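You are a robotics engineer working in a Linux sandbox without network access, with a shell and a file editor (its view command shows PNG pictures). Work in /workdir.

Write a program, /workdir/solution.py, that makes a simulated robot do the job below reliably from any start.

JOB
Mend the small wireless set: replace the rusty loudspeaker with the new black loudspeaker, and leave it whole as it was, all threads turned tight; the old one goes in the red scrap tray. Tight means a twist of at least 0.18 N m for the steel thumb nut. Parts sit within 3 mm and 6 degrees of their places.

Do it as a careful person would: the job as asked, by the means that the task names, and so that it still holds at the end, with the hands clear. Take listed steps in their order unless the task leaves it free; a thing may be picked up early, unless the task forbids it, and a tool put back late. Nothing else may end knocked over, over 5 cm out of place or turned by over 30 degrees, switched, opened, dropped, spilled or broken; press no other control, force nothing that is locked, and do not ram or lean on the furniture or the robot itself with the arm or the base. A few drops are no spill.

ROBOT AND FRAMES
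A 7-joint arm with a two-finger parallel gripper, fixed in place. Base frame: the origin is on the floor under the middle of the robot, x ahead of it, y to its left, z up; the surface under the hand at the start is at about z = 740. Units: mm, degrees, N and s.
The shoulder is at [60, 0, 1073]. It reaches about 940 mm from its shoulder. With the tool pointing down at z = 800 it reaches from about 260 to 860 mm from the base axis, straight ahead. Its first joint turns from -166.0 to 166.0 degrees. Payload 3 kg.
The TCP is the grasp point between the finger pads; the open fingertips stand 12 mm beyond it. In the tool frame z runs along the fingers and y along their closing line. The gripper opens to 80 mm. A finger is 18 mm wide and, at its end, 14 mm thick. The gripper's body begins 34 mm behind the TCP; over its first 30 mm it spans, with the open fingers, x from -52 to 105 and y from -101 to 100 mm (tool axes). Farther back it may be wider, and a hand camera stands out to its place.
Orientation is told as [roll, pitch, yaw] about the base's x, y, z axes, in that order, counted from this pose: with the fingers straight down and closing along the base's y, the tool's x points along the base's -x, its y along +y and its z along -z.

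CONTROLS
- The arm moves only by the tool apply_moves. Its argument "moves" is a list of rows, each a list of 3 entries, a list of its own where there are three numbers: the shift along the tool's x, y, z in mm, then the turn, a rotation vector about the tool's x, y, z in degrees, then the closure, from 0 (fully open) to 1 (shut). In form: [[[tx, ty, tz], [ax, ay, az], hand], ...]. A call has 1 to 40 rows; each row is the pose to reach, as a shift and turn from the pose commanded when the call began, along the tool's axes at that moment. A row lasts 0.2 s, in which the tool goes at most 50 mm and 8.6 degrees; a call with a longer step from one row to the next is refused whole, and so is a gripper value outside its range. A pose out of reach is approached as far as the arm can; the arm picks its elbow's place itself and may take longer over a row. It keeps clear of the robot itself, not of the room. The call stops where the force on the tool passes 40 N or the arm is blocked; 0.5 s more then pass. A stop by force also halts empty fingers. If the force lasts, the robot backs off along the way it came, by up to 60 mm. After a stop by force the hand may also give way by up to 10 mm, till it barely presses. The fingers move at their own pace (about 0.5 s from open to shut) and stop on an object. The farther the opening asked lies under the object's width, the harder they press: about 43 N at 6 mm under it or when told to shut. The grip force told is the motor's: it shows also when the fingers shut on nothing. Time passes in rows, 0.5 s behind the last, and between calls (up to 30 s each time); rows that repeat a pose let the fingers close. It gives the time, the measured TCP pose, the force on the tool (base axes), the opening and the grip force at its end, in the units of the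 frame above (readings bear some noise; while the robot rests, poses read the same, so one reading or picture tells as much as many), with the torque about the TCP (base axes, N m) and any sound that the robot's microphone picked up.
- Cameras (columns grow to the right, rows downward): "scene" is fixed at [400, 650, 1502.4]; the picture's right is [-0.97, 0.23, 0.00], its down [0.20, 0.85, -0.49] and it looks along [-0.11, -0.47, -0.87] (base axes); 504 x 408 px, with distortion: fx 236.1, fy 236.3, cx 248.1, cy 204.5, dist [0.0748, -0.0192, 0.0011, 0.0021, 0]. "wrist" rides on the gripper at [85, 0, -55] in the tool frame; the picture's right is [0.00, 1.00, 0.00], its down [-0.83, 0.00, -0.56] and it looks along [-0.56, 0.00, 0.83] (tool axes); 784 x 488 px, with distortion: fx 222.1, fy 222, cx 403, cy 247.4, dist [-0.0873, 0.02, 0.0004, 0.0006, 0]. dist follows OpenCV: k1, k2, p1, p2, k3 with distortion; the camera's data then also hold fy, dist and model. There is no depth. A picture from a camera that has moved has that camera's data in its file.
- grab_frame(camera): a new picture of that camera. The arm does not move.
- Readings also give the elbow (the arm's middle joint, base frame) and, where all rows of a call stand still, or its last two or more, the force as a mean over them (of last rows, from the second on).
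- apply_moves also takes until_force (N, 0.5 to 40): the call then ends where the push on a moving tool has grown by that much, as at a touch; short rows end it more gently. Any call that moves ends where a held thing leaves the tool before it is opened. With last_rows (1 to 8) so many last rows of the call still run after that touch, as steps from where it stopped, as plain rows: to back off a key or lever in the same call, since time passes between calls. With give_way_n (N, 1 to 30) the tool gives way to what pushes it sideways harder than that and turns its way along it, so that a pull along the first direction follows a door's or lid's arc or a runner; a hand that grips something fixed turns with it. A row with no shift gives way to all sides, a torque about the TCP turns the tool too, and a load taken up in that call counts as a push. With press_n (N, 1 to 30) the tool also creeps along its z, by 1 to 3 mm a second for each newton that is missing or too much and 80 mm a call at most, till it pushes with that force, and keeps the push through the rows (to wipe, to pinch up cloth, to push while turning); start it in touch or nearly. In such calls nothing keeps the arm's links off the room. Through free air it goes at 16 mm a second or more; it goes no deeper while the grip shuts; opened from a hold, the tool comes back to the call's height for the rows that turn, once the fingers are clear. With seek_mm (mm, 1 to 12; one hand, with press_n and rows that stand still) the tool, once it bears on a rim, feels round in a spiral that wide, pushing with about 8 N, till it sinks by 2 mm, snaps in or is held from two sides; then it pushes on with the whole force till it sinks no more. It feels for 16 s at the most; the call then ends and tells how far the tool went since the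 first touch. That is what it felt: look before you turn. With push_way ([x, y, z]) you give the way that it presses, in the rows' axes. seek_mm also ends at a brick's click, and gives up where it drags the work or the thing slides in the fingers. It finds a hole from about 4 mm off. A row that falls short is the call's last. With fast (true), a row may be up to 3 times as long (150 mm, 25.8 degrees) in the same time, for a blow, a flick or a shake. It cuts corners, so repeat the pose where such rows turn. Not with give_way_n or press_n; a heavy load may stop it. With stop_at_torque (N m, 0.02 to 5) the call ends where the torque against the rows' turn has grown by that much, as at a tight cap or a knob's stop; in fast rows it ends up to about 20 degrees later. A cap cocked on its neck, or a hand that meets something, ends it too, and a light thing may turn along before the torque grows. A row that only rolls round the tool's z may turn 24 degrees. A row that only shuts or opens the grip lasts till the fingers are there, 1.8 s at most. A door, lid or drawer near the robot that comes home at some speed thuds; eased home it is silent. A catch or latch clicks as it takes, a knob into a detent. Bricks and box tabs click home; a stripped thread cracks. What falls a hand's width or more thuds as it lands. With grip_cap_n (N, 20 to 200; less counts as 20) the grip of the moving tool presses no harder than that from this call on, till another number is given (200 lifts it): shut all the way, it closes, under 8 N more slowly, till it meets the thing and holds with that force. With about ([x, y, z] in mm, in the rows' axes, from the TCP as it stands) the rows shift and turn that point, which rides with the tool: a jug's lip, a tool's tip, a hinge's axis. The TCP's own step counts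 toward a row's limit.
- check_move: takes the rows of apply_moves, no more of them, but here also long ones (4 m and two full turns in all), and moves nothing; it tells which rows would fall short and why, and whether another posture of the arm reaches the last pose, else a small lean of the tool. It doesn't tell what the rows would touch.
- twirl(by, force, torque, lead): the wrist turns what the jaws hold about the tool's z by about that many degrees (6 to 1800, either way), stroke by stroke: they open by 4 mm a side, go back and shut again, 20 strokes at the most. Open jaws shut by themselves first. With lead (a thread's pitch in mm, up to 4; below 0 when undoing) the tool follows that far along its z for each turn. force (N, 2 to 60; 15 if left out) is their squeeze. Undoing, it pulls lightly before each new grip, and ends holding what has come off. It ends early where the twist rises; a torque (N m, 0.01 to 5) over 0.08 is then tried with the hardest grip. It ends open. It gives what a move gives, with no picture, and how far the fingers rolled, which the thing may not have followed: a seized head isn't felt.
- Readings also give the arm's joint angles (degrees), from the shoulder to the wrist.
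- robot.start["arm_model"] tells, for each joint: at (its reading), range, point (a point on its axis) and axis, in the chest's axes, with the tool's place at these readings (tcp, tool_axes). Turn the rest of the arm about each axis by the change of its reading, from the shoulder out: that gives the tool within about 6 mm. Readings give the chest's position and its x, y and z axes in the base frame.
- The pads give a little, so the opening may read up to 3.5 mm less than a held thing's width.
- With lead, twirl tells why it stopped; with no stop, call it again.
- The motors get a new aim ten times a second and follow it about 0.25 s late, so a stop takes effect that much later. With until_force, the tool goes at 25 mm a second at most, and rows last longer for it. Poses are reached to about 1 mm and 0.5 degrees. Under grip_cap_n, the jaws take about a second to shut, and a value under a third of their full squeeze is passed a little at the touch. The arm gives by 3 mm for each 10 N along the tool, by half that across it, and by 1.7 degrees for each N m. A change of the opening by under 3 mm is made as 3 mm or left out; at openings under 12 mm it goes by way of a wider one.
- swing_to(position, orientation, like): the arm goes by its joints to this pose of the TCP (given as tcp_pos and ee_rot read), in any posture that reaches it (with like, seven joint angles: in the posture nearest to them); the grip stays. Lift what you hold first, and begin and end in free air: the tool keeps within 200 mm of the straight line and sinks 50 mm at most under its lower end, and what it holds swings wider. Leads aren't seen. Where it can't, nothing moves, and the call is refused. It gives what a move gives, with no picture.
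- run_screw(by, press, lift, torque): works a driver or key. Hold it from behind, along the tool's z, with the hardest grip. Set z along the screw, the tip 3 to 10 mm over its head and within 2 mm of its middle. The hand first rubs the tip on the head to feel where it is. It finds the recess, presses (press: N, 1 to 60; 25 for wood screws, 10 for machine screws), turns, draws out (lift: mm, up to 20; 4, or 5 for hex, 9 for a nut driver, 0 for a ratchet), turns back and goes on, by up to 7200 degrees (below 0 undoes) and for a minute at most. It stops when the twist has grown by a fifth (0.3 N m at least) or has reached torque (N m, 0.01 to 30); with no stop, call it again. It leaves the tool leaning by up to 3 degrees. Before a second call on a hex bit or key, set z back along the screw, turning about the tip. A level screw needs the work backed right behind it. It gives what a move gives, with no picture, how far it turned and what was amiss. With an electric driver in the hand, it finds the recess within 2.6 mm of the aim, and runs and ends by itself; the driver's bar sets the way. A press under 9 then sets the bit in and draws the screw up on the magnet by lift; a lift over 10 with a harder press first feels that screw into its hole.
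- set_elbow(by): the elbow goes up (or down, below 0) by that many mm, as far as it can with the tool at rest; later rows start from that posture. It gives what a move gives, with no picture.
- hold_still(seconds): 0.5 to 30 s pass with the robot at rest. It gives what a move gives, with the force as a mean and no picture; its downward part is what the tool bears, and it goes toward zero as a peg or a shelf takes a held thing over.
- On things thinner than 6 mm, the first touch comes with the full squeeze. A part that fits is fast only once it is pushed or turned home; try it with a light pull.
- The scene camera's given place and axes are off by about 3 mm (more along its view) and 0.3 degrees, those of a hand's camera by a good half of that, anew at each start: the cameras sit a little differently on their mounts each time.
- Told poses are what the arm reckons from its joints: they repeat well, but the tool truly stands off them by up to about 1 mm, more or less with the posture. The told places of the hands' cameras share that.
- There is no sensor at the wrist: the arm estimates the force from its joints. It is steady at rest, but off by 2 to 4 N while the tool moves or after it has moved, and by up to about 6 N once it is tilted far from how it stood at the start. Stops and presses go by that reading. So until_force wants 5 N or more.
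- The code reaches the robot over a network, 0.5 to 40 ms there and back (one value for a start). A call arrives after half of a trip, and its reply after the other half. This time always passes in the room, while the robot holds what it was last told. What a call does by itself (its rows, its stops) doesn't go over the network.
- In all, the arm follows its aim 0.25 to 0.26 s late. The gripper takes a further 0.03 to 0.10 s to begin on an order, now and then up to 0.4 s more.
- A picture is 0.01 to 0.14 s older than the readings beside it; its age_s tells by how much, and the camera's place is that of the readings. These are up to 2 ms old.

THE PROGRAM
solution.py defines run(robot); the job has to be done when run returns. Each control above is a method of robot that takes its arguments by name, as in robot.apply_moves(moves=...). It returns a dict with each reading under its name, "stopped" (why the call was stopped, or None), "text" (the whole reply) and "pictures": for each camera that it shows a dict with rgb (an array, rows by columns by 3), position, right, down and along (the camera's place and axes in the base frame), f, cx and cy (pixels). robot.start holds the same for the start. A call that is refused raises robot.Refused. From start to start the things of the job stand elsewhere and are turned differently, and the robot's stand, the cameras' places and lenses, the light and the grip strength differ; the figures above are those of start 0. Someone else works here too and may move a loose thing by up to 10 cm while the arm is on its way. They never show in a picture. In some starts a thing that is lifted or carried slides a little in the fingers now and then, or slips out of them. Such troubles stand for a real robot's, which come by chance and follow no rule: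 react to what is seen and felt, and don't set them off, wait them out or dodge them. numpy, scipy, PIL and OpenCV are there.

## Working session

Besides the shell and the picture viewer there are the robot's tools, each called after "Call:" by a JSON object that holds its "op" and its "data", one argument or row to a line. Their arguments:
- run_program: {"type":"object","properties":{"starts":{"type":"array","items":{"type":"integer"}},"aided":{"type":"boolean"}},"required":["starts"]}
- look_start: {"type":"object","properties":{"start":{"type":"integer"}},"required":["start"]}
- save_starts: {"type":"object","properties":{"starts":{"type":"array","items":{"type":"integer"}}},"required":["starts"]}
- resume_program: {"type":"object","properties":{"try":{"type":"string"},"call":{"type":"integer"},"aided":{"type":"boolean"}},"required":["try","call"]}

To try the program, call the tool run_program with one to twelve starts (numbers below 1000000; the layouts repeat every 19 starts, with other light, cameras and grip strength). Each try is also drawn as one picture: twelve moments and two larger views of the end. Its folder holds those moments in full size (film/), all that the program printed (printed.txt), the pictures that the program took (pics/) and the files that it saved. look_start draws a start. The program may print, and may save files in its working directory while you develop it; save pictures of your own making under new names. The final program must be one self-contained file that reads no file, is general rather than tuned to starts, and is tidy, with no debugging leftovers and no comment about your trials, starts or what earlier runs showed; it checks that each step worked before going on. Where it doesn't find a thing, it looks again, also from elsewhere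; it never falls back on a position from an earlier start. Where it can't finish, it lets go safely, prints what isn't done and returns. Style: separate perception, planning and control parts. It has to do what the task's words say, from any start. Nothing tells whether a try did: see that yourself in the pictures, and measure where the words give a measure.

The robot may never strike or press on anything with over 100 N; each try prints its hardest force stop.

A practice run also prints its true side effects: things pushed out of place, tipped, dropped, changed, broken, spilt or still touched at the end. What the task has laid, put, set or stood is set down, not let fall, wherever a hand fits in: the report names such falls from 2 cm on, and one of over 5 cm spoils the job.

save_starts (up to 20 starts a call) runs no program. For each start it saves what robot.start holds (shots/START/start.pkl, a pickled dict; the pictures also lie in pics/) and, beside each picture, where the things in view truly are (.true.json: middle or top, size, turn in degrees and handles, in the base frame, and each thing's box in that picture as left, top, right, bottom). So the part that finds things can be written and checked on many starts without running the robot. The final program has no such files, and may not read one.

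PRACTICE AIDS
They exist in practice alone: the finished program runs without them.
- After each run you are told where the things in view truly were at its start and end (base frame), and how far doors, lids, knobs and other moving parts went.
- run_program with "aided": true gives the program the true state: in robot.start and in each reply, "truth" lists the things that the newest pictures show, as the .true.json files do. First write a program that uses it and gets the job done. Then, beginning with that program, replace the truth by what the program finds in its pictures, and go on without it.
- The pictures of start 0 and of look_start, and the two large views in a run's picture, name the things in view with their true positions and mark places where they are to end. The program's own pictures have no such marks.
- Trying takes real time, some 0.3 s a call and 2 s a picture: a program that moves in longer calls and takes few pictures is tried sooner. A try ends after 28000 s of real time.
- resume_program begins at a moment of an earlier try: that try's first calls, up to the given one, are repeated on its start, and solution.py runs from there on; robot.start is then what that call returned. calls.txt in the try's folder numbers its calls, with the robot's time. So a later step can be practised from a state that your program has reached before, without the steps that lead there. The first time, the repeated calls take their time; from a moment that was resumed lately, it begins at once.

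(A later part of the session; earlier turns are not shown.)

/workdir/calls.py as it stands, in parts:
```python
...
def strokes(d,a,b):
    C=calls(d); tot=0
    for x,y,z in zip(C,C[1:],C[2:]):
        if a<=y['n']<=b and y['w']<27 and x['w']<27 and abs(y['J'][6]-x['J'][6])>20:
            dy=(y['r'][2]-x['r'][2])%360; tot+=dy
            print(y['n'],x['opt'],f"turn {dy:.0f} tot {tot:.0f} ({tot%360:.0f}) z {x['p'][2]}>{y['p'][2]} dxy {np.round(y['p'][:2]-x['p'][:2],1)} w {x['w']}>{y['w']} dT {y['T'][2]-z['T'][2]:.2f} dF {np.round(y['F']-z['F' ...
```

```bash
cd /workdir && sed -n 301,600p src/c_vision.py
```

```text
        if kind != "edges":
            return (self.palette.likeness(kind, colours) * shown).astype(np.float32)
        logs = np.log(colours + 15)
        x, y = (cv2.Sobel(logs, cv2.CV_32F, k, 1 - k) / 8 for k in (1, 0))
        parts = [(x * x - y * y).mean(axis=2), (2 * x * y).mean(axis=2), x.mean(axis=2), y.mean(axis=2),
                 (x * x + y * y).mean(axis=2)]
        first, second, along_x, along_y, energy = (cv2.GaussianBlur(part, (0, 0), 0.8) for part in parts)
        energy = energy + 0.035 ** 2
        return np.dstack([first / energy, second / energy, along_x / np.sqrt(energy),
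                          along_y / np.sqrt(energy)]) * shown[..., None]


class WristCamera:
    """Turns the robot's replies into views and knows where the camera really sits on the hand."""

    def __init__(self, start):
        told = camera_pose(start["pictures"]["wrist"])
        self.told_mount = inverse(tool_frame(start["tcp_pos"], *start["ee_rot"][::-1])) @ told
        self.mount = self.told_mount

    def view(self, picture, finger_width):
        tool = camera_pose(picture) @ inverse(self.told_mount)
        return View(picture, tool @ self.mount, tool, [(hand_shape(round(finger_width)), tool)])

    def calibrate(self, views, shape, pose):
        """Correct the mount from views of one thing at rest; returns the thing's sighting."""
        pivot = frame(pose[:3, 3])

        def place(values, view):
            return moved(moved(pose, values[:6], pivot), values[6:], view.camera)

        spread = (10, 10, 0.3, 0.02, 0.02, 5, 3, 3, 4, 0.3, 0.3, 0.3)
        values, support, _ = align(views, shape, place, spread, reaches=(8, 6, 4, 2.5, 1.5, 1.5))
        self.mount = self.mount @ inverse(motion(values[6:]))
        for view in views:
            view.camera = view.tool @ self.mount
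        return Sighting(moved(pose, values[:6], pivot), support)


def read_label(view, pose):
    """A loudspeaker's pose, turned as the two lines of writing on its label run; the upper line is the longer."""
    x, y = np.meshgrid(*[np.arange(-18, 18.01, 0.25)] * 2)
    if not view.sees(carry(pose, around(13, 48))).all():
        return Sighting(pose, 0.0)
    grey = view.sample(view.project(carry(pose, np.dstack([x, y, np.full_like(x, 48)])))).mean(axis=2)
    grey = cv2.GaussianBlur(grey, (0, 0), 2)
    paper = cv2.morphologyEx(grey, cv2.MORPH_CLOSE, cv2.getStructuringElement(cv2.MORPH_ELLIPSE, (27, 27)))
    ink = ((1 - grey / (paper + 1)) * ramp(np.hypot(x, y), 16, 15)).astype(np.float32)
    lines = sum(np.exp(-0.5 * ((y - row) / 1.4) ** 2) * ramp(np.abs(x), half + 1.5, half - 1.5)
                for row, half in ((4, 12.5), (-5, 7.5)))[8:-8, 8:-8].astype(np.float32)

    def match(angle):
        upright = cv2.warpAffine(ink, cv2.getRotationMatrix2D((72, 72), float(angle), 1), ink.shape)
        return cv2.matchTemplate(upright, lines, cv2.TM_CCOEFF_NORMED).max()

    rough = max(range(0, 360, 4), key=match)
    angle = max(rough + np.arange(-4, 4.1, 0.5), key=match)
    return Sighting(pose @ frame(yaw=angle), float(match(angle)))


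class BenchMap:
    """Where the bench is bare, and where unknown things stand on it."""

    CELL = 5.0
    AXIS = np.arange(-1000, 1000, CELL)

    def __init__(self, views, palette, known):
        self.points = np.stack(np.broadcast_arrays(*np.meshgrid(self.AXIS, self.AXIS), TABLE), axis=-1)
        seen, plain, tan = (np.zeros(self.points.shape[:2]) for _ in range(3))
        for view in views:
            near = view.shows(self.points) & (np.linalg.norm(self.points - view.eye, axis=-1) < 800)
            near[near] = view.sees(self.points[near], known, grow=10)
            colours = cv2.GaussianBlur(view.sample(view.project(self.points)), (0, 0), 0.7)
            bench = palette.likeness("bench", colours)
            seen += near
            tan += near * (bench > 0.5)
            plain += near * (bench + palette.likeness("green", colours) > 0.5)
        footprints = np.zeros(seen.shape, bool)
        for shape, pose in known:
            footprints |= self.footprint(shape, pose, 14)
        on_top = self._behind_front_edge(np.where(seen > 0, 2 * plain / np.maximum(seen, 1) - 1, 0))
        kernel = np.ones((2, 2), np.uint8)
        taken = (seen > 0) & (plain <= 0.5 * seen) & ~footprints
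        taken = cv2.morphologyEx(taken.astype(np.uint8), cv2.MORPH_OPEN, kernel) > 0
        cluttered = taken & (cv2.erode(on_top.astype(np.uint8), np.ones((7, 7))) > 0)
        aloof = cv2.distanceTransform((~cluttered).astype(np.uint8), cv2.DIST_L2, 5) * self.CELL > 27
        self.bare = on_top & ~taken & aloof & (footprints | (seen > 0))
        self.mat = self.bare & (tan <= 0.5 * seen) & ~footprints
        self.clutter = np.vstack([self.points[cluttered][::2] + UP * height for height in (15, 45, 75, 105)])

    def _behind_front_edge(self, plainness):
        """The side of the straight line, next to the robot, where floor gives way to bench."""
        near = (plainness != 0) & (np.linalg.norm(self.points[..., :2], axis=-1) < 800)
        points, marks = self.points[near], plainness[near]
        edges = np.arange(100, 700, self.CELL)
        best = (-np.inf, 0, 0)
        for angle in np.arange(-90, 90, 0.5):
            sums = np.histogram(points @ direction(angle), bins=edges, weights=marks)[0]
            steps = np.convolve(sums, [1] * 6 + [-1] * 6, "same")
            best = max(best, (steps.max(), angle, edges[steps.argmax()]))
        _, self.facing, self.front = best
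        return self.points @ direction(self.facing) > self.front + self.CELL

    def holds(self, pose):
        """Whether the pose is over the bench."""
        return pose[:3, 3] @ direction(self.facing) > self.front - 10

    def footprint(self, shape, pose, margin=0.0):
        mask = np.zeros(self.points.shape[:2], np.uint8)
        corners = (carry(pose, shape.corners)[:, :2] - self.AXIS[0]) / self.CELL
        hull = cv2.convexHull(np.round(corners).astype(np.int32))
        cv2.fillConvexPoly(mask, hull, 1)
        cv2.polylines(mask, [hull], True, 1, max(1, round(2 * margin / self.CELL)))
        return mask > 0


class Tracker:
    """Brings the scene up to date from views."""

    SURE, LIKELY = 0.62, 0.45       # ratings at which a sighting is taken at once, or for want of a better one
    LEGIBLE = 0.8

    def __init__(self, scene):
        self.scene = scene
        self.palette = None

    def finder(self, views, part):
        scene = self.scene
        held = scene.held
        if held not in (None, part):
            for view in views:
                view.blockers[1:] = [(held.shape, view.tool @ held.in_hand)]
        if part is scene.cabinet:
            return Finder(views, CLOSED_CABINET if scene.cover.seated else CABINET)
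        return Finder(views, part.shape, self.palette, scene.things(part))

    def learn_colours(self, views):
        """Take the bench's colour from round the cabinet."""
        scene = self.scene
        border = carry(scene.cabinet.pose, [point for radius in (170, 190, 210) for point in around(radius, 0, 60)])
        self.palette = Palette(np.vstack([view.sample(view.project(border)[None])[0][view.sees(border, scene.things())]
                                          for view in views]))

    def spot_cabinet(self, view):
        """Update the cabinet's pose, if it shows; while the cover is on, its slots lead the search."""
        scene = self.scene
        known, rim = scene.cabinet.pose, self.finder([view], scene.cabinet)

        def search(radius, turn):
            if not scene.cover.seated:
                return rim.search(known, radius, turn)
            covers = self.finder([view], scene.cover).search(scene.seat_of(scene.cover), radius, turn)
            rims = [rim.refine(cover.pose @ inverse(scene.cover.seat), (1, 1, 0, 0, 0, 0.5), reaches=(3, 2, 1.5))
                    for cover in covers]
            return [Sighting(edge.pose, (cover.rating + edge.rating) / 2) for cover, edge in zip(covers, rims)]

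        def merit(sighting):
            return sighting.rating - 0.08 * (gap(sighting.pose, known) > 4)

        best = max(search(25, 3), key=merit)
        if merit(best) < 0.72:
            best = max([best] + search(140, 45), key=merit)
        if merit(best) >= self.SURE:
            scene.place_cabinet(best.pose)
        return merit(best) >= self.SURE

    def follow_cabinet(self, view):
        """Follow the small shifts that the cabinet makes when it is worked on."""
        cabinet = self.scene.cabinet
        sighting = self.finder([view], cabinet).refine(cabinet.pose, (0.5, 0.5, 0, 0, 0, 0.2), reaches=(4, 2.5, 1.5))
        if sighting.rating >= self.LIKELY:
            self.scene.place_cabinet(sighting.pose)

    def on_seat(self, part, view):
        """Whether the part shows on its seat; a nut may stand anywhere on its thread."""
        seat, finder = self.scene.seat_of(part), self.finder([view], part)
        if part.kind == "nut":
            sighting = best_of(finder.refine(raised(seat, rise), (0.7, 0.7, 3, 0, 0, 0)) for rise in (0, 3, THREAD))
        else:
            rock = 0 if part.kind == "clamp" else 1.5
            lift, turn = (0, 0) if part.kind == "speaker" else (1.5, 1 if part.shape.symmetry else 0)
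            sighting = finder.refine(seat, (1.5, 1.5, lift, rock, rock, turn))
        offset = twist_of(inverse(seat) @ sighting.pose)
        travel = THREAD if part.kind == "nut" else 0.0
        rocks = 5.5 if part.kind == "shelf" else 2.5
        if (sighting.rating < (self.SURE if part.astray else self.LIKELY) or np.hypot(*offset[:2]) > 2.7
                or not -2.5 < offset[2] < travel + 2.5 or np.linalg.norm(offset[3:]) > rocks):
            return False
        part.pose, part.seated, part.astray = sighting.pose, True, False
        return True

    def spot(self, part, view, radius=130):
        """Update a part's pose, if it shows in the view."""
        if part.seated:
            cabinet_shows = self.spot_cabinet(view)
            found = self.on_seat(part, view) or cabinet_shows
        else:
            found = part.astray and self._may_be_seated(part) and self.on_seat(part, view)
            found = found or self._spot_loose(part, view, radius)
        if found and part.kind == "speaker":
            part.pose = self._by_label(part.pose, view)
        return found

    def _may_be_seated(self, part):
        return part.seat is not None and gap(part.pose, self.scene.seat_of(part)) < 200

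    def _spot_loose(self, part, view, radius):
        finder = self.finder([view], part)
        lying = part.shape.symmetry or part.toppled
        best = best_of(sighting for sighting in finder.search(part.pose, 20, 10 if lying else 0)
                       if self._plausible(part, sighting.pose))
        if part.astray or best.rating < self.SURE:
            best = best_of([best, *self._search_round(part, finder, radius)])
        if best.rating >= self.LIKELY:
            part.pose = best.pose
        return best.rating >= self.LIKELY

    def _search_round(self, part, finder, radius):
        """Sightings of a part in all the ways it can lie near where it was last known to be."""
        shape = part.shape
        floors = [0.0]
        if part.astray and gap(part.pose, self.scene.cabinet.pose) < radius + 150:
            floors += {"nut": [SEATS["nut"]], "clamp": [SEATS["speaker"]], "speaker": [SEATS["speaker"] + 3],
                       "shelf": [SEATS["shelf"] + 10, STUD_TOP], "cover": [RIM_TOP, STUD_TOP]}[part.kind]
        for floor in floors:
            for tilt in shape.tilts:
                guess = frame((*part.pose[:2, 3], TABLE + floor), yaw_of(part.pose)) @ shape.resting(tilt)
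                found = finder.search(guess, radius, 180 if tilt % 180 else shape.symmetry / 2)
                if part.astray and len(shape.tilts) == 1:
                    loose = best_of(finder.askew(sighting.pose) for sighting in found[:3])
                    found.append(Sighting(loose.pose, loose.rating - 0.08))
                yield from (sighting for sighting in found if self._plausible(part, sighting.pose))

    def _plausible(self, part, pose):
        """A part lies on the bench or the cabinet, and not inside something else."""
        scene = self.scene
        low = carry(pose, part.shape.corners)[:, 2].min() - TABLE
        if low < -4 or not scene.bench.holds(pose) or scene.over_cabinet(pose) != (low > 7):
            return False
        return not any(other.shape is part.shape and np.linalg.norm(pose[:3, 3] - other.pose[:3, 3]) < 18
                       for other in scene.parts if other is not part)

    def _by_label(self, pose, view):
        sighting = read_label(view, pose)
        return sighting.pose if sighting.rating > self.LEGIBLE else pose

    def measure_held(self, view):
        """Update where the held part sits between the fingers; tells whether it has stayed as it was."""
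        part = self.scene.held
        before = part.in_hand
        finder = Finder([view], part.shape, others=[(CABINET, self.scene.cabinet.pose)])
        pose = view.tool @ part.in_hand
        pads = frame(carry(view.tool, (0, 0, 6)), tool_angles(view.tool)[0])
        turn = {"cover": 8, "shelf": 0.5}.get(part.kind, 0)
        best = finder.refine(pose, (2, 0.5, 0.4, 0.3, 0.7, turn), pads)
        if best.rating < 0.75:
            starts = [moved(pose, (0, 0, -slide, 0, tip, 0), pads) for slide in (0, 4, 8) for tip in (0, -8, 8)]
            starts += [shifted(pose, pads[:3, 0] * slide) for slide in (-6, 6)]
            if part.kind == "cover":
                starts += [turned(raised(pose, -slide), angle) for slide in (0, 5) for angle in (-8, -4, 4, 8)]
            loose = best_of(finder.refine(start, (4, 0.5, 4, 0.5, 5, turn), pads, (9, 6, 4, 2.5, 1.5, 1.5))
                            for start in starts)
            if loose.rating > best.rating + 0.06:
                best = loose
        if best.rating >= 0.35:
            pose = self._by_label(best.pose, view) if part.kind == "speaker" else best.pose
            part.in_hand = inverse(view.tool) @ pose
        return bool(np.abs(twist_of(inverse(before) @ part.in_hand)).max() < 4)
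```

```bash
cd /workdir && cat calls.py; cat lg.sh; grep -n "TAKE thumb\|TROUBLE\|PARK\|held thumb" runs/029_start5/steps.log | head -30; sed -n 1,5p runs/029_start5/calls.log
```

```text
import re,ast,numpy as np
def calls(d):
    out=[]
    for l in open(f'/workdir/runs/{d}/calls.log'):
        m=re.match(r'(\d+) (\w+) (\d+) (\{.*?\}) t([\d.]+) (\[.*?\]) (\[.*?\]) F(\[.*?\]) T(\[.*?\]) w([\d.]+) J(\[.*?\]) ?(.*)',l)
        if m:
            g=m.groups(); e=ast.literal_eval
            out.append(dict(n=int(g[0]),name=g[1],rows=int(g[2]),opt=e(g[3]),t=float(g[4]),p=np.array(e(g[5])),r=np.array(e(g[6])),F=np.array(e(g[7])),T=np.array(e(g[8])),w=float(g[9]),J=np.array(e(g[10])),stop=g[11]))
    return out
def strokes(d,a,b):
    C=calls(d); tot=0
    for x,y,z in zip(C,C[1:],C[2:]):
        if a<=y['n']<=b and y['w']<27 and x['w']<27 and abs(y['J'][6]-x['J'][6])>20:
            dy=(y['r'][2]-x['r'][2])%360; tot+=dy
            print(y['n'],x['opt'],f"turn {dy:.0f} tot {tot:.0f} ({tot%360:.0f}) z {x['p'][2]}>{y['p'][2]} dxy {np.round(y['p'][:2]-x['p'][:2],1)} w {x['w']}>{y['w']} dT {y['T'][2]-z['T'][2]:.2f} dF {np.round(y['F']-z['F'],1)}")
#!/bin/bash
# lg.sh run_dir from to : calls between the numbers
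awk -v a=$2 -v b=$3 '/^[0-9]/{n=$1} n>=a && n<=b' runs/$1/calls.log | sed "s/\[//g; s/\]//g; s/, /,/g; s/'//g; s/until_force: /uf/; s/grip_cap_n: /cap/; s/stop_at_torque: /sat/; s/ {}//; s/stopped in //; s/: the force on the tool changed.*/ TOUCH/; s/  */ /g" | cut -c1-${4:-190}
7:[28 t38 p8] TAKE thumb nut
12:[86 t151 p11]  held thumb nut 0.78/1 [-1.11 -0.24 14.3 ] d [-1.1 -0.3  0.2 -0.1  0.3  0. ] w 25.1 err[-0.9  0.5  1.1] dyaw0.0 tilt0.3/0
13:[86 t151 p11] PARK 
14:[88 t156 p12]  held thumb nut 0.80/1 [-0.73 -0.25 14.12] d [ 0.3  0.2  0.2  0.1 -0.2 -0. ] w 25.1 err[ 0.4 -0.1  0.5] dyaw0.0 tilt0.3/0
18:[93 t163 p13] TAKE thumb nut
23:[166 t290 p15] !TROUBLE the part has left the fingers [793.1, 168.5, 861.4]
29:[172 t297 p16] TAKE thumb nut
34:[301 t509 p18] !TROUBLE a thumb nut does not come off [816.1, 162.9, 861.0]
40:[307 t520 p19] TAKE thumb nut
45:[441 t741 p21] !TROUBLE a thumb nut does not come off [815.8, 161.4, 861.3]
51:[447 t752 p22] TAKE thumb nut
56:[581 t981 p24] !TROUBLE a thumb nut does not come off [815.3, 160.6, 862.0]
62:[587 t993 p25] TAKE thumb nut
67:[645 t1092 p28]  held thumb nut 0.80/1 [-1.22 -0.23 14.25] d [-1.2 -0.2  0.2 -0.   0.1 -0. ] w 25.1 err[-0.1  0.8  0.4] dyaw0.0 tilt0.1/0
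68:[645 t1092 p28] PARK 
69:[647 t1096 p29]  held thumb nut 0.83/1 [-0.87 -0.25 14.08] d [ 0.3  0.1  0.2  0.  -0.2  0. ] w 25.1 err[0.  1.1 0.2] dyaw0.0 tilt0.4/0
79:[662 t1117 p33] PARK 
91:[685 t1153 p39] PARK 
105:[709 t1192 p45] PARK 
116:[728 t1227 p50] PARK 
212:[929 t1496 p92] TAKE thumb nut
215:[940 t1508 p95]  held thumb nut 0.86/1 [-0.14 -0.23 13.85] d [ 0.4  0.3  0.4  0.  -0.   0. ] w 25.0 err[1.5 0.8 0.5] dyaw0.0 tilt0.1/0
217:[942 t1512 p96]  held thumb nut 0.86/1 [-0.19 -0.24 13.79] d [ 0.   0.   0.1  0.2 -0.1  0. ] w 25.0 err[0.9 1.3 0.9] dyaw0.0 tilt0.4/0
219:[944 t1514 p97]  held thumb nut 0.82/1 [-0.02 -0.26 13.71] d [-0.1 -0.2  0.1  0.  -0.   0. ] w 25.0 err[0.5 1.4 1. ] dyaw0.0 tilt0.4/0
234:[1033 t1641 p101] TAKE thumb nut
237:[1044 t1652 p104]  held thumb nut 0.82/1 [-2.05 -0.18 14.43] d [-1.5 -0.2  0.5 -0.   0.1  0. ] w 25.1 err[-0.2  0.9  0.9] dyaw0.0 tilt0.3/0
239:[1046 t1656 p105]  held thumb nut 0.76/1 [-1.87 -0.21 14.31] d [ 0.2  0.1  0.1  0.   0.  -0. ] w 25.1 err[-0.3  0.6  0.3] dyaw0.0 tilt0.0/0
241:[1048 t1658 p106]  held thumb nut 0.79/1 [-1.65 -0.22 14.16] d [ 0.2  0.1  0.1  0.  -0.  -0. ] w 25.1 err[-0.2  0.5  0.6] dyaw0.0 tilt0.1/0
246:[1069 t1676 p107]  held thumb nut 0.84/1 [-1.59 -0.26 13.99] d [ 0.   0.1  0.2 -0.1  0.3  0. ] w 25.1 err[0.4 1.2 0.5] dyaw0.0 tilt0.4/1
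251:[1086 t1692 p108]  held thumb nut 0.81/1 [-1.37 -0.23 13.78] d [ 0.2  0.   0.2 -0.1  0.2  0. ] w 25.1 err[0.5 0.3 0.8] dyaw0.0 tilt0.6/1
1 swing 0 {} t1.8 [407.3, 413.9, 1060.3] [-0.1, 0.0, 50.0] F[-0.3, 0.6, -1.4] T[-0.18, -0.04, -0.05] w80.0 J[49, -1, 1, 121, 0, 60, 0] 
2 grab_ 0 {} t1.8 [407.3, 413.9, 1060.3] [-0.1, 0.0, 50.0] F[-0.3, 0.6, -1.4] T[-0.18, -0.04, -0.05] w80.0 J[49, -1, 1, 121, 0, 60, 0] 
3 swing 0 {} t4.4 [581.1, 140.5, 1060.0] [-0.1, -0.1, 15.2] F[-0.3, 0.9, -1.0] T[-0.08, -0.05, 0.0] w80.0 J[30, -1, -15, 121, 0, 60, 0] 
4 grab_ 0 {} t4.4 [581.1, 140.5, 1060.0] [-0.1, -0.1, 15.2] F[-0.3, 0.9, -1.0] T[-0.08, -0.05, 0.0] w80.0 J[30, -1, -15, 121, 0, 60, 0] 
5 swing 0 {} t6.5 [567.3, -184.5, 1060.0] [0.3, 0.0, -20.0] F[0.5, 0.3, -0.9] T[-0.03, 0.06, -0.05] w80.0 J[10, -1, -30, 121, 0, 60, 0] 
```

```bash
cd /workdir && cat tests/offset.py tests/torque.py; cat dev.py; cat ed.py
```

```text
def main(job,tap):
    f=Handler._nestle
    def g(self,over_seat):
        a=np.random.default_rng().uniform(0,360); off=2.4*direction(a); tap.say('!offset',off)
        n=tap.n
        f(self,lambda h:shifted(over_seat(h),off))
        tap.say('!nestled',self.arm.pose[:3,3]-over_seat(0)[:3,3])
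    Handler._nestle=g
    for _,stage in job.stages(): stage()
    print('mended')

def main(job,tap):
    job.survey(); arm=job.arm; h=job.handler
    for nut in job.nuts:
        h.grip(nut,job.planner.grasp_on_seat)
        def yaw():
            job.lookout.look(); T=[t for t in tap.truth if 'thumb nut' in t['name'] and 'goal' not in t['name']]
            return min(T,key=lambda t:np.linalg.norm(nut.pose[:2,3]-t['centre'][:2]))['yaw']
        y0=yaw(); out=[]
        def go(name,angle,step):
            arm.shut(25); arm.roll(angle,step=step); t=arm.reading['wrist_torque'][2]; arm.open(36)
            out.append(f"{name}{step}:{t-arm.reading['wrist_torque'][2]:.2f}@{wrap(y0-yaw()):.0f}")
        arm.roll(-140)
        for s in (6,6,12,24): go('free',24,s)
        arm.roll(max(arm.roll_room()[0],-250)); arm.shut(25,20); arm.roll(90); arm.open(36)
        for s in (6,6,12,24,24,3): go('tight',24,s)
        print(' '.join(out)); arm.open(44); arm.move(raised(arm.aim,60))
import json,pickle,glob,sys,time
exec(''.join(open(f).read() for f in sorted(glob.glob('/workdir/src/[a-d]_*.py'))))
np.set_printoptions(suppress=True, precision=2, linewidth=200)
def loadpic(path):
    c=json.load(open(path[:-4]+'.json')); c['rgb']=cv2.imread(path)[...,::-1].copy(); return c
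_st=pickle.load(open('/workdir/shots/14/start.pkl','rb'))
M14=inverse(tool_frame(_st['tcp_pos'],*_st['ee_rot'][::-1]))@camera_pose(_st['pictures']['wrist'])
def old(name,width=80,fix=np.zeros(6)):
    r,n=name.split('/'); p=loadpic(f'/workdir/runs/{r}_start14/pics/{n}_wrist.png'); cam=camera_pose(p); tool=cam@inverse(M14)
    return View(p,cam@motion(fix),tool,[(hand_shape(width),tool)])
def draw(view,items,others=(),sc=2,crop=True,gain=1.3,pad=25,size=None):
    P=[]
    for shape,pose in items:
        t=Trace(view,shape,pose,1.5,others); px=view.project(carry(pose,t.points)); m=t.misses(view.lens,inverse(view.camera)@pose)
        P+=[(p,(0,255,0) if abs(e)<.7 and tr>.5 else (0,0,255)) for p,e,tr in zip(px,m,t.trust)]
    im=np.clip(view.image[...,::-1]*gain,0,255).astype(np.uint8); lo=np.zeros(2,int); hi=view.lens.size
    if crop and P:
        A=np.array([p for p,_ in P]); lo=np.maximum(A.min(0)-pad,0).astype(int); hi=np.minimum(A.max(0)+pad,hi).astype(int)
    if size: sc=min(size/(hi-lo))
    im=cv2.resize(im[lo[1]:hi[1],lo[0]:hi[0]],None,fx=sc,fy=sc,interpolation=cv2.INTER_CUBIC)
    for p,c in P: cv2.circle(im,tuple((((p-lo+.5)*sc-.5)*8).astype(int)),8,c,-1,cv2.LINE_AA,3)
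    return im
def sheet(ims,cols=2,out='/workdir/v/a.png'):
    H=max(i.shape[0] for i in ims); W=max(i.shape[1] for i in ims)
    ims=[cv2.copyMakeBorder(i,0,H-i.shape[0]+3,0,W-i.shape[1]+3,0) for i in ims]
    while len(ims)%cols: ims.append(ims[0]*0)
    cv2.imwrite(out,np.vstack([np.hstack(ims[r:r+cols]) for r in range(0,len(ims),cols)]))
def dims(make,D,keys,obs,spread=(5,5,0,0,0,5),it=4,mount=None):
    """obs: list of (views,pose,others). joint fit of dims and poses (and mount)."""
    D=dict(D); obs=[list(o) for o in obs]; spread=np.array(spread,float); fr=np.flatnonzero(spread)
    from scipy.optimize import least_squares
    fix=np.zeros(6)
    for reach in [5,3,2]+[1.5]*it:
        sh=make(D); T=[]
        for k,(views,pose,others) in enumerate(obs):
            for v in views:
                t=Trace(v,sh,pose,reach,others); eye=carry(inverse(pose),v.eye)
                G=[]
                for key in keys:
                    s2=make({**D,key:D[key]+1e-5}); hid=Shape.hides; Shape.hides=lambda s,e,p,g:np.zeros(len(p),bool)
                    a=sh.outline(eye)[:,:3]; b=s2.outline(eye)[:,:3]; Shape.hides=hid
                    if len(a)!=len(b): G.append(t.points*0); continue
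                    idx=np.argmin(np.linalg.norm(t.points[:,None]-a[None],axis=2),1); G.append((b-a)[idx]/1e-5)
                T.append((k,v,t,np.array(G).reshape(len(keys),len(t.points),3)))
        n=len(keys)
        def f(x):
            r=[]
            for k,v,t,G in T:
                tw=np.zeros(6); tw[fr]=x[n+6+k*len(fr):n+6+(k+1)*len(fr)]
                P=carry(inverse(v.camera@motion(x[n:n+6] if mount else np.zeros(6)))@obs[k][1]@motion(tw),t.points+np.tensordot(x[:n],G,1))
                r.append(((v.lens.project(P)-t.found)*t.normals).sum(1)*np.sqrt(t.trust*t.weight/6))
            return np.concatenate(r+[x*0.01])
        s=least_squares(f,np.zeros(n+6+len(fr)*len(obs)),loss='cauchy',f_scale=.25*reach); x=s.x
        for i,key in enumerate(keys): D[key]+=x[i]
        for k in range(len(obs)):
            tw=np.zeros(6); tw[fr]=x[n+6+k*len(fr):n+6+(k+1)*len(fr)]; obs[k][1]=obs[k][1]@motion(tw)
        if mount:
            for v in {id(v):v for _,v,_,_ in T}.values(): v.camera=v.camera@motion(x[n:n+6])
            fix=twist_of(motion(fix)@motion(x[n:n+6]))
    print({k:round(float(D[k]),2) for k in keys},'med',round(np.median(abs(s.fun)),3),'fix',fix if mount else '')
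    for o in obs: print('   ',o[1][:3,3],round(yaw_of(o[1]),2),round(tilt_of(o[1]),2))
    return D,[o[1] for o in obs],fix

class Run:
    def __init__(s,n,st="*"):
        s.dir=glob.glob(f'/workdir/runs/{int(n):03d}_start{st}')[0]; s.meta=pickle.load(open(s.dir+'/meta.pkl','rb')); s.pics=s.meta['pics']
        s.files=[f for f in sorted(glob.glob(s.dir+'/pics/*_wrist.png'),key=lambda f:int(f.split('/')[-1].split('_')[0]))][-len(s.pics):]
        s.palette=Palette(np.ones((1,3))); b=[p['bench'] for p in s.pics if p['bench'] is not None]
        if b: s.palette.bench=b[0]
        else: s.palette=None
    def view(s,k,mount=None):
        m=s.pics[k]; p=dict(m['pictures']['wrist']); p['rgb']=cv2.imread(s.files[k])[...,::-1].copy()
        tool=camera_pose(p)@inverse(s.meta['told'])
        return View(p,tool@(s.meta['mount'] if mount is None else mount),tool,[(hand_shape(round(m['grip_width'])),tool)])
    def truth(s,k,name=''): return [t for t in s.pics[k].get('truth',[]) if name in t['name']]
    def show(s,ks,cols=2,sc=1,out='/workdir/v/a.png'):
        ims=[]
        for k in ks:
            im=cv2.resize(cv2.imread(s.files[k]),None,fx=sc,fy=sc,interpolation=cv2.INTER_AREA); cv2.putText(im,str(k),(5,20),0,.7,(0,255,255),2); ims.append(im)
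        sheet(ims,cols,out)

def load_scene(r,k,bench_from=None):
    sc=Scene(); sh={'cabinet':CABINET,'back cover':COVER,'thumb nut':NUT,'new loudspeaker':NEW_SPEAKER,'old loudspeaker':OLD_SPEAKER,'scrap tray':TRAY,'shelf':SHELF,'clamp':CLAMP}
    for p in r.pics[k]['parts']:
        q=sc.add(p[0],sh[p[0]],p[1]); q.in_hand=p[2]; q.seated=p[3]
        if len(p)>4: q.astray,q.seat=p[4],p[5]
        elif q.seated: q.seat=inverse(sc.parts[0].pose)@q.pose
    g=lambda n:next((p for p in sc.parts if p.name==n),None)
    sc.cabinet,sc.cover,sc.tray=g('cabinet'),g('back cover'),g('scrap tray')
    try:
        b=BenchMap.__new__(BenchMap); b.__dict__.update(pickle.load(open(r.dir+'/bench.pkl','rb')))
        b.points=np.stack(np.broadcast_arrays(*np.meshgrid(b.AXIS,b.AXIS),TABLE),axis=-1); sc.bench=b
    except FileNotFoundError:
        sc.bench=BenchMap([r.view(i) for i in range(3)],r.palette,[(p.shape,p.pose) for p in sc.parts if p.kind in('cabinet','tray') or p.name[:3]=='new'])
    t=Tracker(sc); t.palette=r.palette
    return sc,t,Planner(sc,Kinematics(r.meta['start']))
def sub(f,a,b,n=1):
    f='/workdir/src/'+[x for x in __import__('os').listdir('/workdir/src') if x.startswith(f+'_')][0]
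    s=open(f).read(); assert s.count(a)==n,(f,a,s.count(a)); open(f,'w').write(s.replace(a,b))
```

```bash
cd /workdir && ./lg.sh 029_start5 98 167 150
```

```text
98 grab_ 0 t168.9 793.6,165.8,884.3 0.1,-0.1,57.8 F0.7,0.1,-0.3 T0.09,0.12,-0.08 w44.1 J12,49,2,72,-1,59,-44 
 # cab True 0.99/10 768.35 233.38 -69.25 err0.8 0.9 0. dyaw-
 # seat thumb nut True 0.85/3 -0.21 0.16 1.26 0. 0. 0. err0.9 0.3 0.8 dyaw0.0 tilt0.0/0
99 apply 6 {uf9} t171.0 793.9,166.3,866.1 0.1,-0.1,57.8 F-0.2,0.5,-0.4 T-0.04,0.03,0.07 w44.1 J12,51,2,72,-1,57,-44 
100 apply 6 {uf9} t172.7 794.0,166.5,855.6 0.1,-0.1,57.8 F0.6,-1.2,-0.7 T0.09,0.07,-0.05 w44.1 J12,52,2,72,-1,56,-44 
101 apply 1 {cap200} t174.2 793.5,166.8,855.7 0.0,-0.1,57.9 F-1.3,-0.8,-0.6 T-0.04,0.0,0.14 w24.8 J12,51,2,72,-1,56,-44 
102 apply 7 t176.1 794.4,164.3,856.2 0.3,0.0,-154.4 F2.1,-2.0,-1.3 T-0.17,-0.04,-0.49 w24.6 J-6,55,27,71,-26,60,-181 
103 apply 1 t177.0 794.0,166.0,855.8 0.2,0.0,-153.6 F0.2,0.5,-0.9 T-0.14,0.03,-0.13 w35.6 J-6,55,27,71,-26,60,-182 
104 apply 2 t177.9 794.0,166.3,854.6 0.2,0.0,-153.7 F0.5,-0.1,-1.1 T-0.01,0.02,-0.13 w35.6 J-5,55,27,71,-26,60,-182 
105 apply 12 t180.9 793.8,165.6,854.2 0.0,0.0,-78.6 F1.1,0.9,-1.3 T-0.12,-0.03,-0.09 w35.6 J27,54,-21,72,20,58,82 
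106 apply 1 {cap30} t182.0 794.5,166.5,855.7 0.1,0.0,-78.1 F2.2,2.7,1.6 T-0.09,-0.02,-0.14 w25.0 J27,54,-21,71,20,58,82 
107 apply 12 t185.1 793.4,164.0,856.1 0.2,-0.1,-163.3 F-4.0,-4.0,0.4 T-0.13,-0.01,-0.18 w24.9 J-5,55,26,71,-24,59,-173 
108 apply 1 t186.5 793.4,164.0,856.0 0.1,-0.1,-163.4 F0.7,1.1,0.5 T-0.23,0.02,-0.21 w35.8 J-5,55,26,71,-24,59,-173 
109 apply 2 t187.4 793.5,163.9,856.1 0.1,-0.1,-163.4 F0.5,1.3,0.6 T-0.25,0.01,-0.22 w35.8 J-5,55,26,71,-24,59,-173 
110 apply 12 t190.3 794.0,165.8,855.4 0.0,0.1,-79.7 F-0.2,0.4,-0.8 T-0.02,-0.11,-0.07 w35.8 J26,53,-20,72,19,58,84 
111 apply 1 {cap30} t191.5 794.2,165.8,855.8 0.1,0.0,-79.2 F3.2,-1.3,-2.0 T-0.04,-0.07,-0.01 w25.0 J26,53,-20,72,18,58,83 
112 apply 12 t194.5 794.3,164.4,856.4 0.2,0.1,-162.7 F1.4,-3.8,-0.9 T-0.24,0.01,-0.01 w24.9 J-6,55,27,71,-26,59,-173 
113 apply 1 t195.2 793.5,166.7,856.2 0.2,0.1,-163.1 F0.9,0.2,-1.4 T-0.08,0.05,-0.08 w35.9 J-5,55,27,71,-26,59,-172 
114 apply 2 t196.2 793.5,166.5,856.0 0.2,0.1,-163.2 F0.8,0.2,-1.3 T-0.12,0.02,-0.07 w35.9 J-5,55,27,71,-26,59,-172 
115 apply 12 t199.1 793.9,165.9,855.9 -0.1,0.1,-78.3 F1.0,0.0,-1.0 T0.06,0.02,-0.11 w35.9 J26,54,-20,71,19,58,82 
116 apply 1 {cap30} t200.2 793.9,166.4,856.2 0.1,-0.2,-78.2 F0.2,-1.0,-1.0 T0.19,-0.1,-0.09 w25.0 J27,53,-20,72,19,58,82 
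117 apply 12 t203.6 794.3,163.9,857.0 0.2,0.3,-162.4 F-0.3,-3.4,-1.6 T-0.29,-0.09,-0.01 w24.8 J-6,55,27,72,-26,59,-173 
118 apply 1 t205.0 794.4,163.9,857.1 0.2,0.4,-162.5 F-1.2,0.4,-2.3 T-0.18,-0.07,-0.05 w35.8 J-5,55,27,72,-26,59,-173 
119 apply 2 t205.9 794.4,163.8,857.0 0.2,0.4,-162.5 F-1.0,0.4,-2.4 T-0.18,-0.04,-0.03 w35.8 J-5,55,27,72,-26,59,-173 
120 apply 12 t208.8 793.6,166.2,857.4 0.0,-0.1,-79.2 F0.3,-0.3,-1.1 T-0.05,0.01,-0.04 w35.8 J26,53,-19,72,18,58,84 
121 apply 1 {cap30} t210.7 793.7,166.3,857.3 0.0,-0.1,-78.6 F0.6,0.1,-1.9 T-0.11,-0.14,-0.08 w25.2 J26,53,-19,72,18,58,83 
122 apply 12 t213.6 794.1,163.9,857.6 0.1,0.0,-162.4 F-0.7,-4.1,-0.9 T-0.08,0.05,0.01 w25.0 J-6,55,27,71,-26,60,-173 
123 apply 1 t214.9 794.1,163.9,857.7 0.1,0.0,-162.5 F0.4,0.6,-1.0 T-0.07,0.09,-0.02 w35.8 J-6,55,27,71,-26,60,-173 
124 apply 2 t215.9 794.1,163.8,857.6 0.1,0.0,-162.6 F0.3,0.7,-0.9 T-0.08,0.09,-0.01 w35.8 J-6,55,27,71,-26,60,-173 
125 apply 12 t218.8 793.8,165.8,857.6 -0.1,-0.1,-78.8 F0.0,0.3,-1.3 T-0.05,-0.1,-0.11 w35.8 J25,53,-18,72,17,58,84 
126 apply 1 {cap30} t219.9 793.8,166.3,858.3 0.0,-0.1,-78.6 F-1.6,0.7,-1.0 T-0.03,-0.14,-0.09 w25.1 J25,53,-18,72,17,58,84 
127 apply 12 t222.8 794.1,164.1,858.2 0.3,0.1,-161.7 F-0.2,-2.9,-1.7 T-0.25,-0.12,0.13 w25.0 J-6,55,28,71,-27,60,-173 
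128 apply 1 t224.0 794.0,164.0,858.2 0.3,0.2,-161.8 F-0.2,1.3,-1.1 T-0.21,-0.24,0.09 w35.8 J-6,55,28,71,-27,60,-173 
129 apply 2 t224.9 794.1,164.0,858.2 0.3,0.1,-161.9 F-0.1,1.3,-0.9 T-0.21,-0.22,0.08 w35.8 J-6,55,28,71,-27,60,-173 
130 apply 12 t227.9 793.6,166.5,859.2 0.2,-0.3,-78.5 F0.4,0.2,-1.1 T-0.05,-0.11,-0.1 w35.8 J25,53,-18,72,16,58,84 
131 apply 1 {cap30} t229.0 793.8,165.5,859.2 -0.1,-0.1,-78.2 F-0.7,-2.3,-0.9 T-0.08,-0.24,-0.24 w25.1 J25,53,-18,72,16,58,83 
132 apply 12 t231.9 794.1,163.5,859.1 0.4,0.1,-161.8 F1.5,-4.1,-1.3 T0.03,0.13,-0.04 w24.9 J-7,56,30,71,-28,60,-172 
133 apply 1 t233.2 794.1,163.4,859.0 0.3,0.1,-161.7 F1.1,0.5,-1.2 T0.05,0.11,0.0 w35.8 J-7,56,30,71,-28,60,-173 
134 apply 2 t234.2 794.1,163.4,859.1 0.3,0.1,-161.7 F1.0,0.6,-1.3 T0.07,0.11,0.0 w35.8 J-7,56,30,71,-28,60,-173 
135 apply 12 t237.1 793.5,166.2,858.9 -0.2,-0.1,-78.1 F0.1,0.4,-0.8 T-0.12,0.0,-0.19 w35.8 J24,52,-16,72,15,58,84 
136 apply 1 {cap30} t238.2 794.0,165.7,860.1 0.0,-0.1,-77.6 F3.4,-0.5,0.5 T-0.27,0.18,-0.18 w25.0 J24,52,-16,72,15,58,83 
137 apply 12 t241.2 794.1,163.0,859.9 0.2,0.2,-161.3 F0.7,-4.8,0.0 T-0.03,0.04,-0.11 w25.0 J-8,56,31,72,-30,60,-173 
138 apply 1 t242.5 794.0,163.1,859.8 0.2,0.2,-161.1 F1.0,0.6,-0.7 T-0.12,0.06,-0.11 w35.8 J-8,56,31,72,-30,60,-173 
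139 apply 2 t243.4 794.1,163.0,859.9 0.2,0.2,-161.1 F0.8,0.4,-0.8 T-0.1,0.03,-0.07 w35.8 J-8,56,31,72,-30,60,-173 
140 apply 12 t246.4 793.5,166.3,860.4 0.2,-0.1,-77.5 F0.5,0.3,-1.4 T-0.23,-0.01,0.04 w35.8 J23,52,-15,72,14,57,84 
141 apply 1 {cap30} t247.5 793.8,166.3,860.5 0.2,-0.1,-77.1 F0.2,0.2,-1.4 T-0.22,-0.17,0.02 w25.0 J23,52,-15,72,14,58,83 
142 apply 12 t250.4 794.4,163.0,860.5 0.3,0.1,-160.6 F0.2,-5.0,-0.3 T-0.07,-0.04,-0.12 w25.0 J-8,56,32,71,-30,61,-173 
143 apply 1 t251.8 794.3,162.9,860.4 0.3,0.2,-160.8 F-0.2,0.7,-1.3 T-0.05,-0.06,-0.17 w35.8 J-8,56,32,71,-30,61,-173 
144 apply 2 t252.7 794.3,162.9,860.5 0.3,0.2,-160.8 F-0.1,0.7,-1.1 T-0.02,-0.06,-0.14 w35.8 J-8,56,32,71,-30,61,-173 
145 apply 12 t255.6 793.7,166.2,860.3 0.0,-0.1,-77.5 F0.9,0.3,-1.3 T0.03,0.04,-0.03 w35.8 J23,52,-15,72,14,58,84 
146 apply 1 {cap30} t256.8 793.7,166.5,859.9 0.0,-0.1,-76.9 F0.4,0.8,-1.1 T0.02,0.07,0.0 w25.1 J23,52,-15,72,14,58,83 
147 apply 12 t259.7 794.7,162.8,860.9 0.1,0.1,-160.4 F-0.3,-5.6,-0.6 T-0.05,-0.05,0.01 w25.0 J-9,56,32,71,-30,61,-173 
148 apply 1 {cap200} t260.9 794.7,162.9,860.9 0.2,0.1,-160.1 F0.8,-5.9,-0.3 T0.04,0.04,0.11 w24.6 J-9,56,32,71,-30,61,-174 
149 apply 10 {uf6} t262.4 794.6,162.9,860.9 0.3,0.0,-159.8 F-0.3,-0.3,-0.2 T-0.21,-0.04,0.02 w24.5 J-9,56,32,71,-30,61,-174 row 5 TOUCH
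150 apply 2 t263.4 794.7,162.9,860.9 0.3,0.0,-160.1 F0.9,-6.0,-0.5 T0.05,0.04,0.3 w24.6 J-8,56,32,71,-30,61,-174 
151 apply 1 t264.1 795.2,163.0,861.1 0.1,-0.2,-142.0 F0.4,-3.8,-0.7 T-0.36,-0.28,-0.42 w25.0 J-10,57,34,70,-33,62,-191 
152 apply 1 t265.5 795.2,162.9,861.0 0.1,-0.2,-141.9 F-1.0,1.0,-0.7 T-0.2,-0.17,-0.17 w35.9 J-10,57,35,70,-33,62,-191 
153 apply 2 t266.4 795.2,162.9,861.1 0.1,-0.2,-141.9 F-1.0,1.0,-0.6 T-0.21,-0.16,-0.16 w35.9 J-10,57,35,70,-33,62,-191 
154 apply 13 t269.5 793.8,165.8,859.7 -0.1,0.2,-71.5 F0.3,0.3,-1.8 T-0.09,0.02,-0.12 w35.9 J22,52,-13,72,13,58,78 
155 apply 1 {cap60} t270.4 793.6,166.2,860.4 0.0,0.3,-71.3 F-1.5,0.0,-0.8 T-0.03,-0.28,0.03 w24.5 J22,52,-13,72,13,58,78 
156 apply 12 t273.6 794.5,162.9,860.7 0.1,0.0,-160.2 F0.3,-6.3,-1.0 T-0.08,-0.14,-0.06 w24.6 J-9,56,32,71,-30,61,-174 
157 apply 1 t274.7 794.6,162.9,860.8 0.1,0.0,-160.0 F-0.5,0.5,-0.9 T-0.11,-0.17,0.01 w35.5 J-9,56,32,71,-30,61,-174 
158 apply 2 t275.6 794.6,162.8,860.7 0.1,0.0,-160.1 F-0.6,0.5,-1.0 T-0.09,-0.18,0.0 w35.5 J-9,56,32,71,-30,61,-174 
159 apply 12 t278.6 793.7,166.0,860.6 0.2,-0.1,-77.4 F0.1,0.1,-1.0 T-0.08,0.16,-0.2 w35.5 J23,52,-14,72,13,57,84 
160 apply 1 {cap60} t279.5 794.1,165.9,860.6 0.2,-0.1,-76.9 F0.6,0.3,0.2 T-0.14,0.32,-0.19 w24.9 J23,52,-14,72,13,57,84 
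161 apply 12 t282.4 794.4,162.4,860.6 0.1,-0.2,-160.4 F-1.8,-6.4,-0.9 T-0.1,-0.25,-0.32 w24.8 J-9,56,32,71,-30,62,-173 
162 apply 1 t284.0 794.3,162.4,860.7 0.0,-0.2,-160.3 F-0.5,0.8,-1.1 T-0.04,-0.22,-0.25 w35.6 J-9,56,32,71,-30,62,-174 
163 apply 2 t284.9 794.4,162.3,860.6 0.0,-0.2,-160.3 F-0.3,1.1,-1.3 T-0.05,-0.23,-0.25 w35.6 J-9,56,32,71,-30,62,-174 
164 apply 12 t287.8 793.9,166.3,859.6 -0.3,0.2,-77.6 F0.2,0.1,-1.7 T-0.06,0.01,-0.01 w35.6 J22,52,-14,71,13,58,84 
165 apply 1 {cap60} t288.7 793.8,165.8,860.3 0.0,-0.3,-77.0 F0.2,-0.8,-1.1 T-0.14,0.14,-0.02 w24.9 J23,52,-14,72,13,58,84 
166 apply 12 t290.2 793.1,168.5,861.4 0.0,0.2,4.9 F-1.8,0.8,-1.2 T0.09,-0.19,-0.16 w0.0 J13,51,0,72,0,57,8 row 5: the held thing left the tool; the co
 # !TROUBLE the part has left the fingers 793.1,168.5,861.4
 # REGROUP thumb nut
167 apply 1 t291.2 793.5,167.3,860.9 0.0,0.2,4.9 F0.2,0.1,-1.9 T0.14,-0.14,-0.07 w20.0 J13,51,0,72,0,57,8 
```

```bash
cd /workdir && grep -l twirl runs/*/calls.txt | head; for d in $(grep -l twirl runs/*/calls.txt | head -6); do echo $d; grep twirl $d | cut -c1-260 | head -8; done; sed -n 18,34p runs/029_start5/steps.log | cut -c1-170
```

```text
runs/003_start14/calls.txt
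runs/004_start14/calls.txt
runs/005_start14/calls.txt
runs/006_start14/calls.txt
runs/007_start14/calls.txt
runs/009_start14/calls.txt
runs/010_start14/calls.txt
runs/011_start14/calls.txt
runs/012_start14/calls.txt
runs/013_start14/calls.txt
runs/003_start14/calls.txt
5 68.6 s twirl
runs/004_start14/calls.txt
5 68.6 s twirl
7 140.9 s twirl
9 184.5 s twirl
runs/005_start14/calls.txt
5 68.6 s twirl
7 140.9 s twirl
9 184.5 s twirl
runs/006_start14/calls.txt
5 68.6 s twirl
7 140.9 s twirl
9 184.5 s twirl
runs/007_start14/calls.txt
5 68.6 s twirl
7 140.9 s twirl
9 184.5 s twirl
runs/009_start14/calls.txt
5 68.6 s twirl
7 140.9 s twirl
9 184.5 s twirl
[93 t163 p13] TAKE thumb nut
[96 t167 p14]   cab True 0.99/10 [768.22 233.6 ] -69.21 err[0.7 1.1 0. ] dyaw-
[96 t167 p14]  seat thumb nut True 0.90/3 [-0.15  0.04  1.38  0.    0.    0.  ] err[0.8 0.4 0.9] dyaw0.0 tilt0.0/0
[98 t169 p15]   cab True 0.99/10 [768.35 233.38] -69.25 err[0.8 0.9 0. ] dyaw-
[98 t169 p15]  seat thumb nut True 0.85/3 [-0.21  0.16  1.26  0.    0.    0.  ] err[0.9 0.3 0.8] dyaw0.0 tilt0.0/0
[166 t290 p15] !TROUBLE the part has left the fingers [793.1, 168.5, 861.4]
[166 t290 p15] REGROUP thumb nut
[168 t294 p15] SEARCH thumb nut
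[172 t297 p16]   cab True 0.98/20 [780.54 225.95] -61.29 err[0.4 0.6 0. ] dyaw-
[172 t297 p16]  seat thumb nut True 0.84/3 [-0.15  0.16  1.51  0.    0.    0.  ] err[0.2 1.  1. ] dyaw0.0 tilt0.0/0
[172 t297 p16] PUT_ASIDE thumb nut
[172 t297 p16] TAKE thumb nut
[175 t301 p17]   cab True 0.99/10 [780.94 225.82] -61.27 err[0.8 0.4 0. ] dyaw-
[175 t301 p17]  seat thumb nut True 0.91/3 [-0.1  -0.14  1.81  0.    0.    0.  ] err[0.4 0.7 1.3] dyaw0.0 tilt0.0/0
[177 t303 p18]   cab True 0.99/10 [780.85 225.93] -61.2 err[0.7 0.5 0. ] dyaw-
[177 t303 p18]  seat thumb nut True 0.85/3 [-0.12  0.19  1.27  0.    0.    0.  ] err[0.6 1.  0.8] dyaw0.0 tilt0.0/0
[301 t509 p18] !TROUBLE a thumb nut does not come off [816.1, 162.9, 861.0]
```

```bash
cd /workdir && grep -n "lower" runs/029_start5/calls.log | head -2; ./lg.sh 029_start5 84 92 150; python3 -c "
from calls import *
strokes('029_start5',30,86)"
```

```text
105:   #  lower True [590.  80. 740.] tilt 0 dz 0.8
719:   #  lower True [700. -40. 740.] tilt 0 dz 0.7
84 apply 10 {uf6} t150.1 742.4,300.3,872.1 -0.1,-0.1,-153.4 F0.9,1.0,-1.0 T-0.22,0.1,-0.1 w25.1 J7,52,25,74,-22,59,-172 
85 apply 4 {uf14} t151.4 742.5,300.2,883.0 -0.1,-0.1,-153.4 F0.7,-0.9,-1.0 T0.06,0.1,-0.13 w25.1 J6,51,25,74,-22,60,-172 
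86 grab_ 0 t151.4 742.5,300.2,883.0 -0.1,-0.1,-153.4 F0.7,-0.9,-1.0 T0.06,0.1,-0.13 w25.1 J6,51,25,74,-22,60,-172 
 # held thumb nut 0.78/1 -1.11 -0.24 14.3 d -1.1 -0.3 0.2 -0.1 0.3 0. w 25.1 err-0.9 0.5 1.1 dyaw0.0 tilt0.3/0
 # PARK 
87 apply 15 t155.5 591.5,78.4,799.1 0.2,0.1,161.1 F0.4,-0.3,-1.7 T-0.03,-0.2,0.12 w25.1 J-8,27,15,129,-16,26,-141 
88 grab_ 0 t155.5 591.5,78.4,799.1 0.2,0.1,161.1 F0.4,-0.3,-1.7 T-0.03,-0.2,0.12 w25.1 J-8,27,15,129,-16,26,-141 
 # held thumb nut 0.80/1 -0.73 -0.25 14.12 d 0.3 0.2 0.2 0.1 -0.2 -0. w 25.1 err 0.4 -0.1 0.5 dyaw0.0 tilt0.3/0
89 apply 10 {uf8} t158.1 590.5,78.7,761.5 0.2,0.1,161.1 F-0.4,0.2,-2.3 T-0.05,-0.14,0.09 w25.1 J-6,33,12,127,-19,22,-139 
90 apply 10 {uf5} t160.1 591.3,78.7,754.9 0.2,0.1,161.1 F-0.8,-0.2,-0.2 T-0.04,-0.04,0.02 w25.1 J-6,34,12,127,-19,21,-139 row 8 TOUCH
 # lower True 590. 80. 740. tilt 0 dz 0.8
91 apply 1 t161.0 591.3,78.7,754.8 0.2,0.1,161.1 F-0.5,0.1,-1.0 T-0.05,-0.05,0.03 w44.1 J-6,34,12,127,-19,21,-139 
92 apply 5 t162.6 590.7,78.4,834.8 0.2,0.1,161.1 F0.7,0.9,-0.5 T-0.17,-0.13,-0.01 w44.1 J-11,22,18,130,-14,30,-143 
37 {'grip_cap_n': 200} turn 149 tot 149 (149) z 855.3>855.6 dxy [0.5 0.9] w 24.6>24.6 dT 0.02 dF [ 1.4  3.2 -0.3]
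42 {'grip_cap_n': 30} turn 275 tot 424 (64) z 854.4>855.3 dxy [-1.7  0.6] w 25.3>25.3 dT 0.02 dF [-4.4  0.   0.3]
47 {'grip_cap_n': 30} turn 276 tot 700 (340) z 855.1>855.9 dxy [-0.8  0.4] w 25.3>25.3 dT -0.04 dF [-2.9  1.4 -0.2]
52 {'grip_cap_n': 30} turn 275 tot 975 (255) z 856.1>856.9 dxy [-1.3  0.9] w 24.9>24.8 dT 0.01 dF [-2.3  1.9 -0.8]
57 {'grip_cap_n': 30} turn 275 tot 1250 (170) z 856.6>857.7 dxy [-0.6  0.4] w 24.8>24.8 dT 0.03 dF [-2.4  2.6 -0.1]
62 {'grip_cap_n': 30} turn 275 tot 1525 (85) z 857.7>858.5 dxy [-0.2  0.5] w 25.0>24.8 dT -0.01 dF [-2.7  1.9  0.2]
67 {'grip_cap_n': 30} turn 275 tot 1800 (0) z 858.3>859.2 dxy [-0.4  0.5] w 25.0>24.8 dT 0.05 dF [-2.8  0.5  0.2]
72 {'grip_cap_n': 30} turn 276 tot 2076 (276) z 858.9>860.0 dxy [-0.8  0.9] w 25.1>24.8 dT 0.00 dF [-2.4  1.5 -1.3]
77 {'grip_cap_n': 30} turn 275 tot 2351 (191) z 860.5>861.0 dxy [-0.7  0.6] w 25.0>25.0 dT 0.01 dF [-2.8  0.7  2.6]
82 {'grip_cap_n': 30} turn 276 tot 2627 (107) z 861.0>861.2 dxy [0.  0.2] w 25.3>25.3 dT 0.01 dF [ 0.4 -0.1 -0.1]
```

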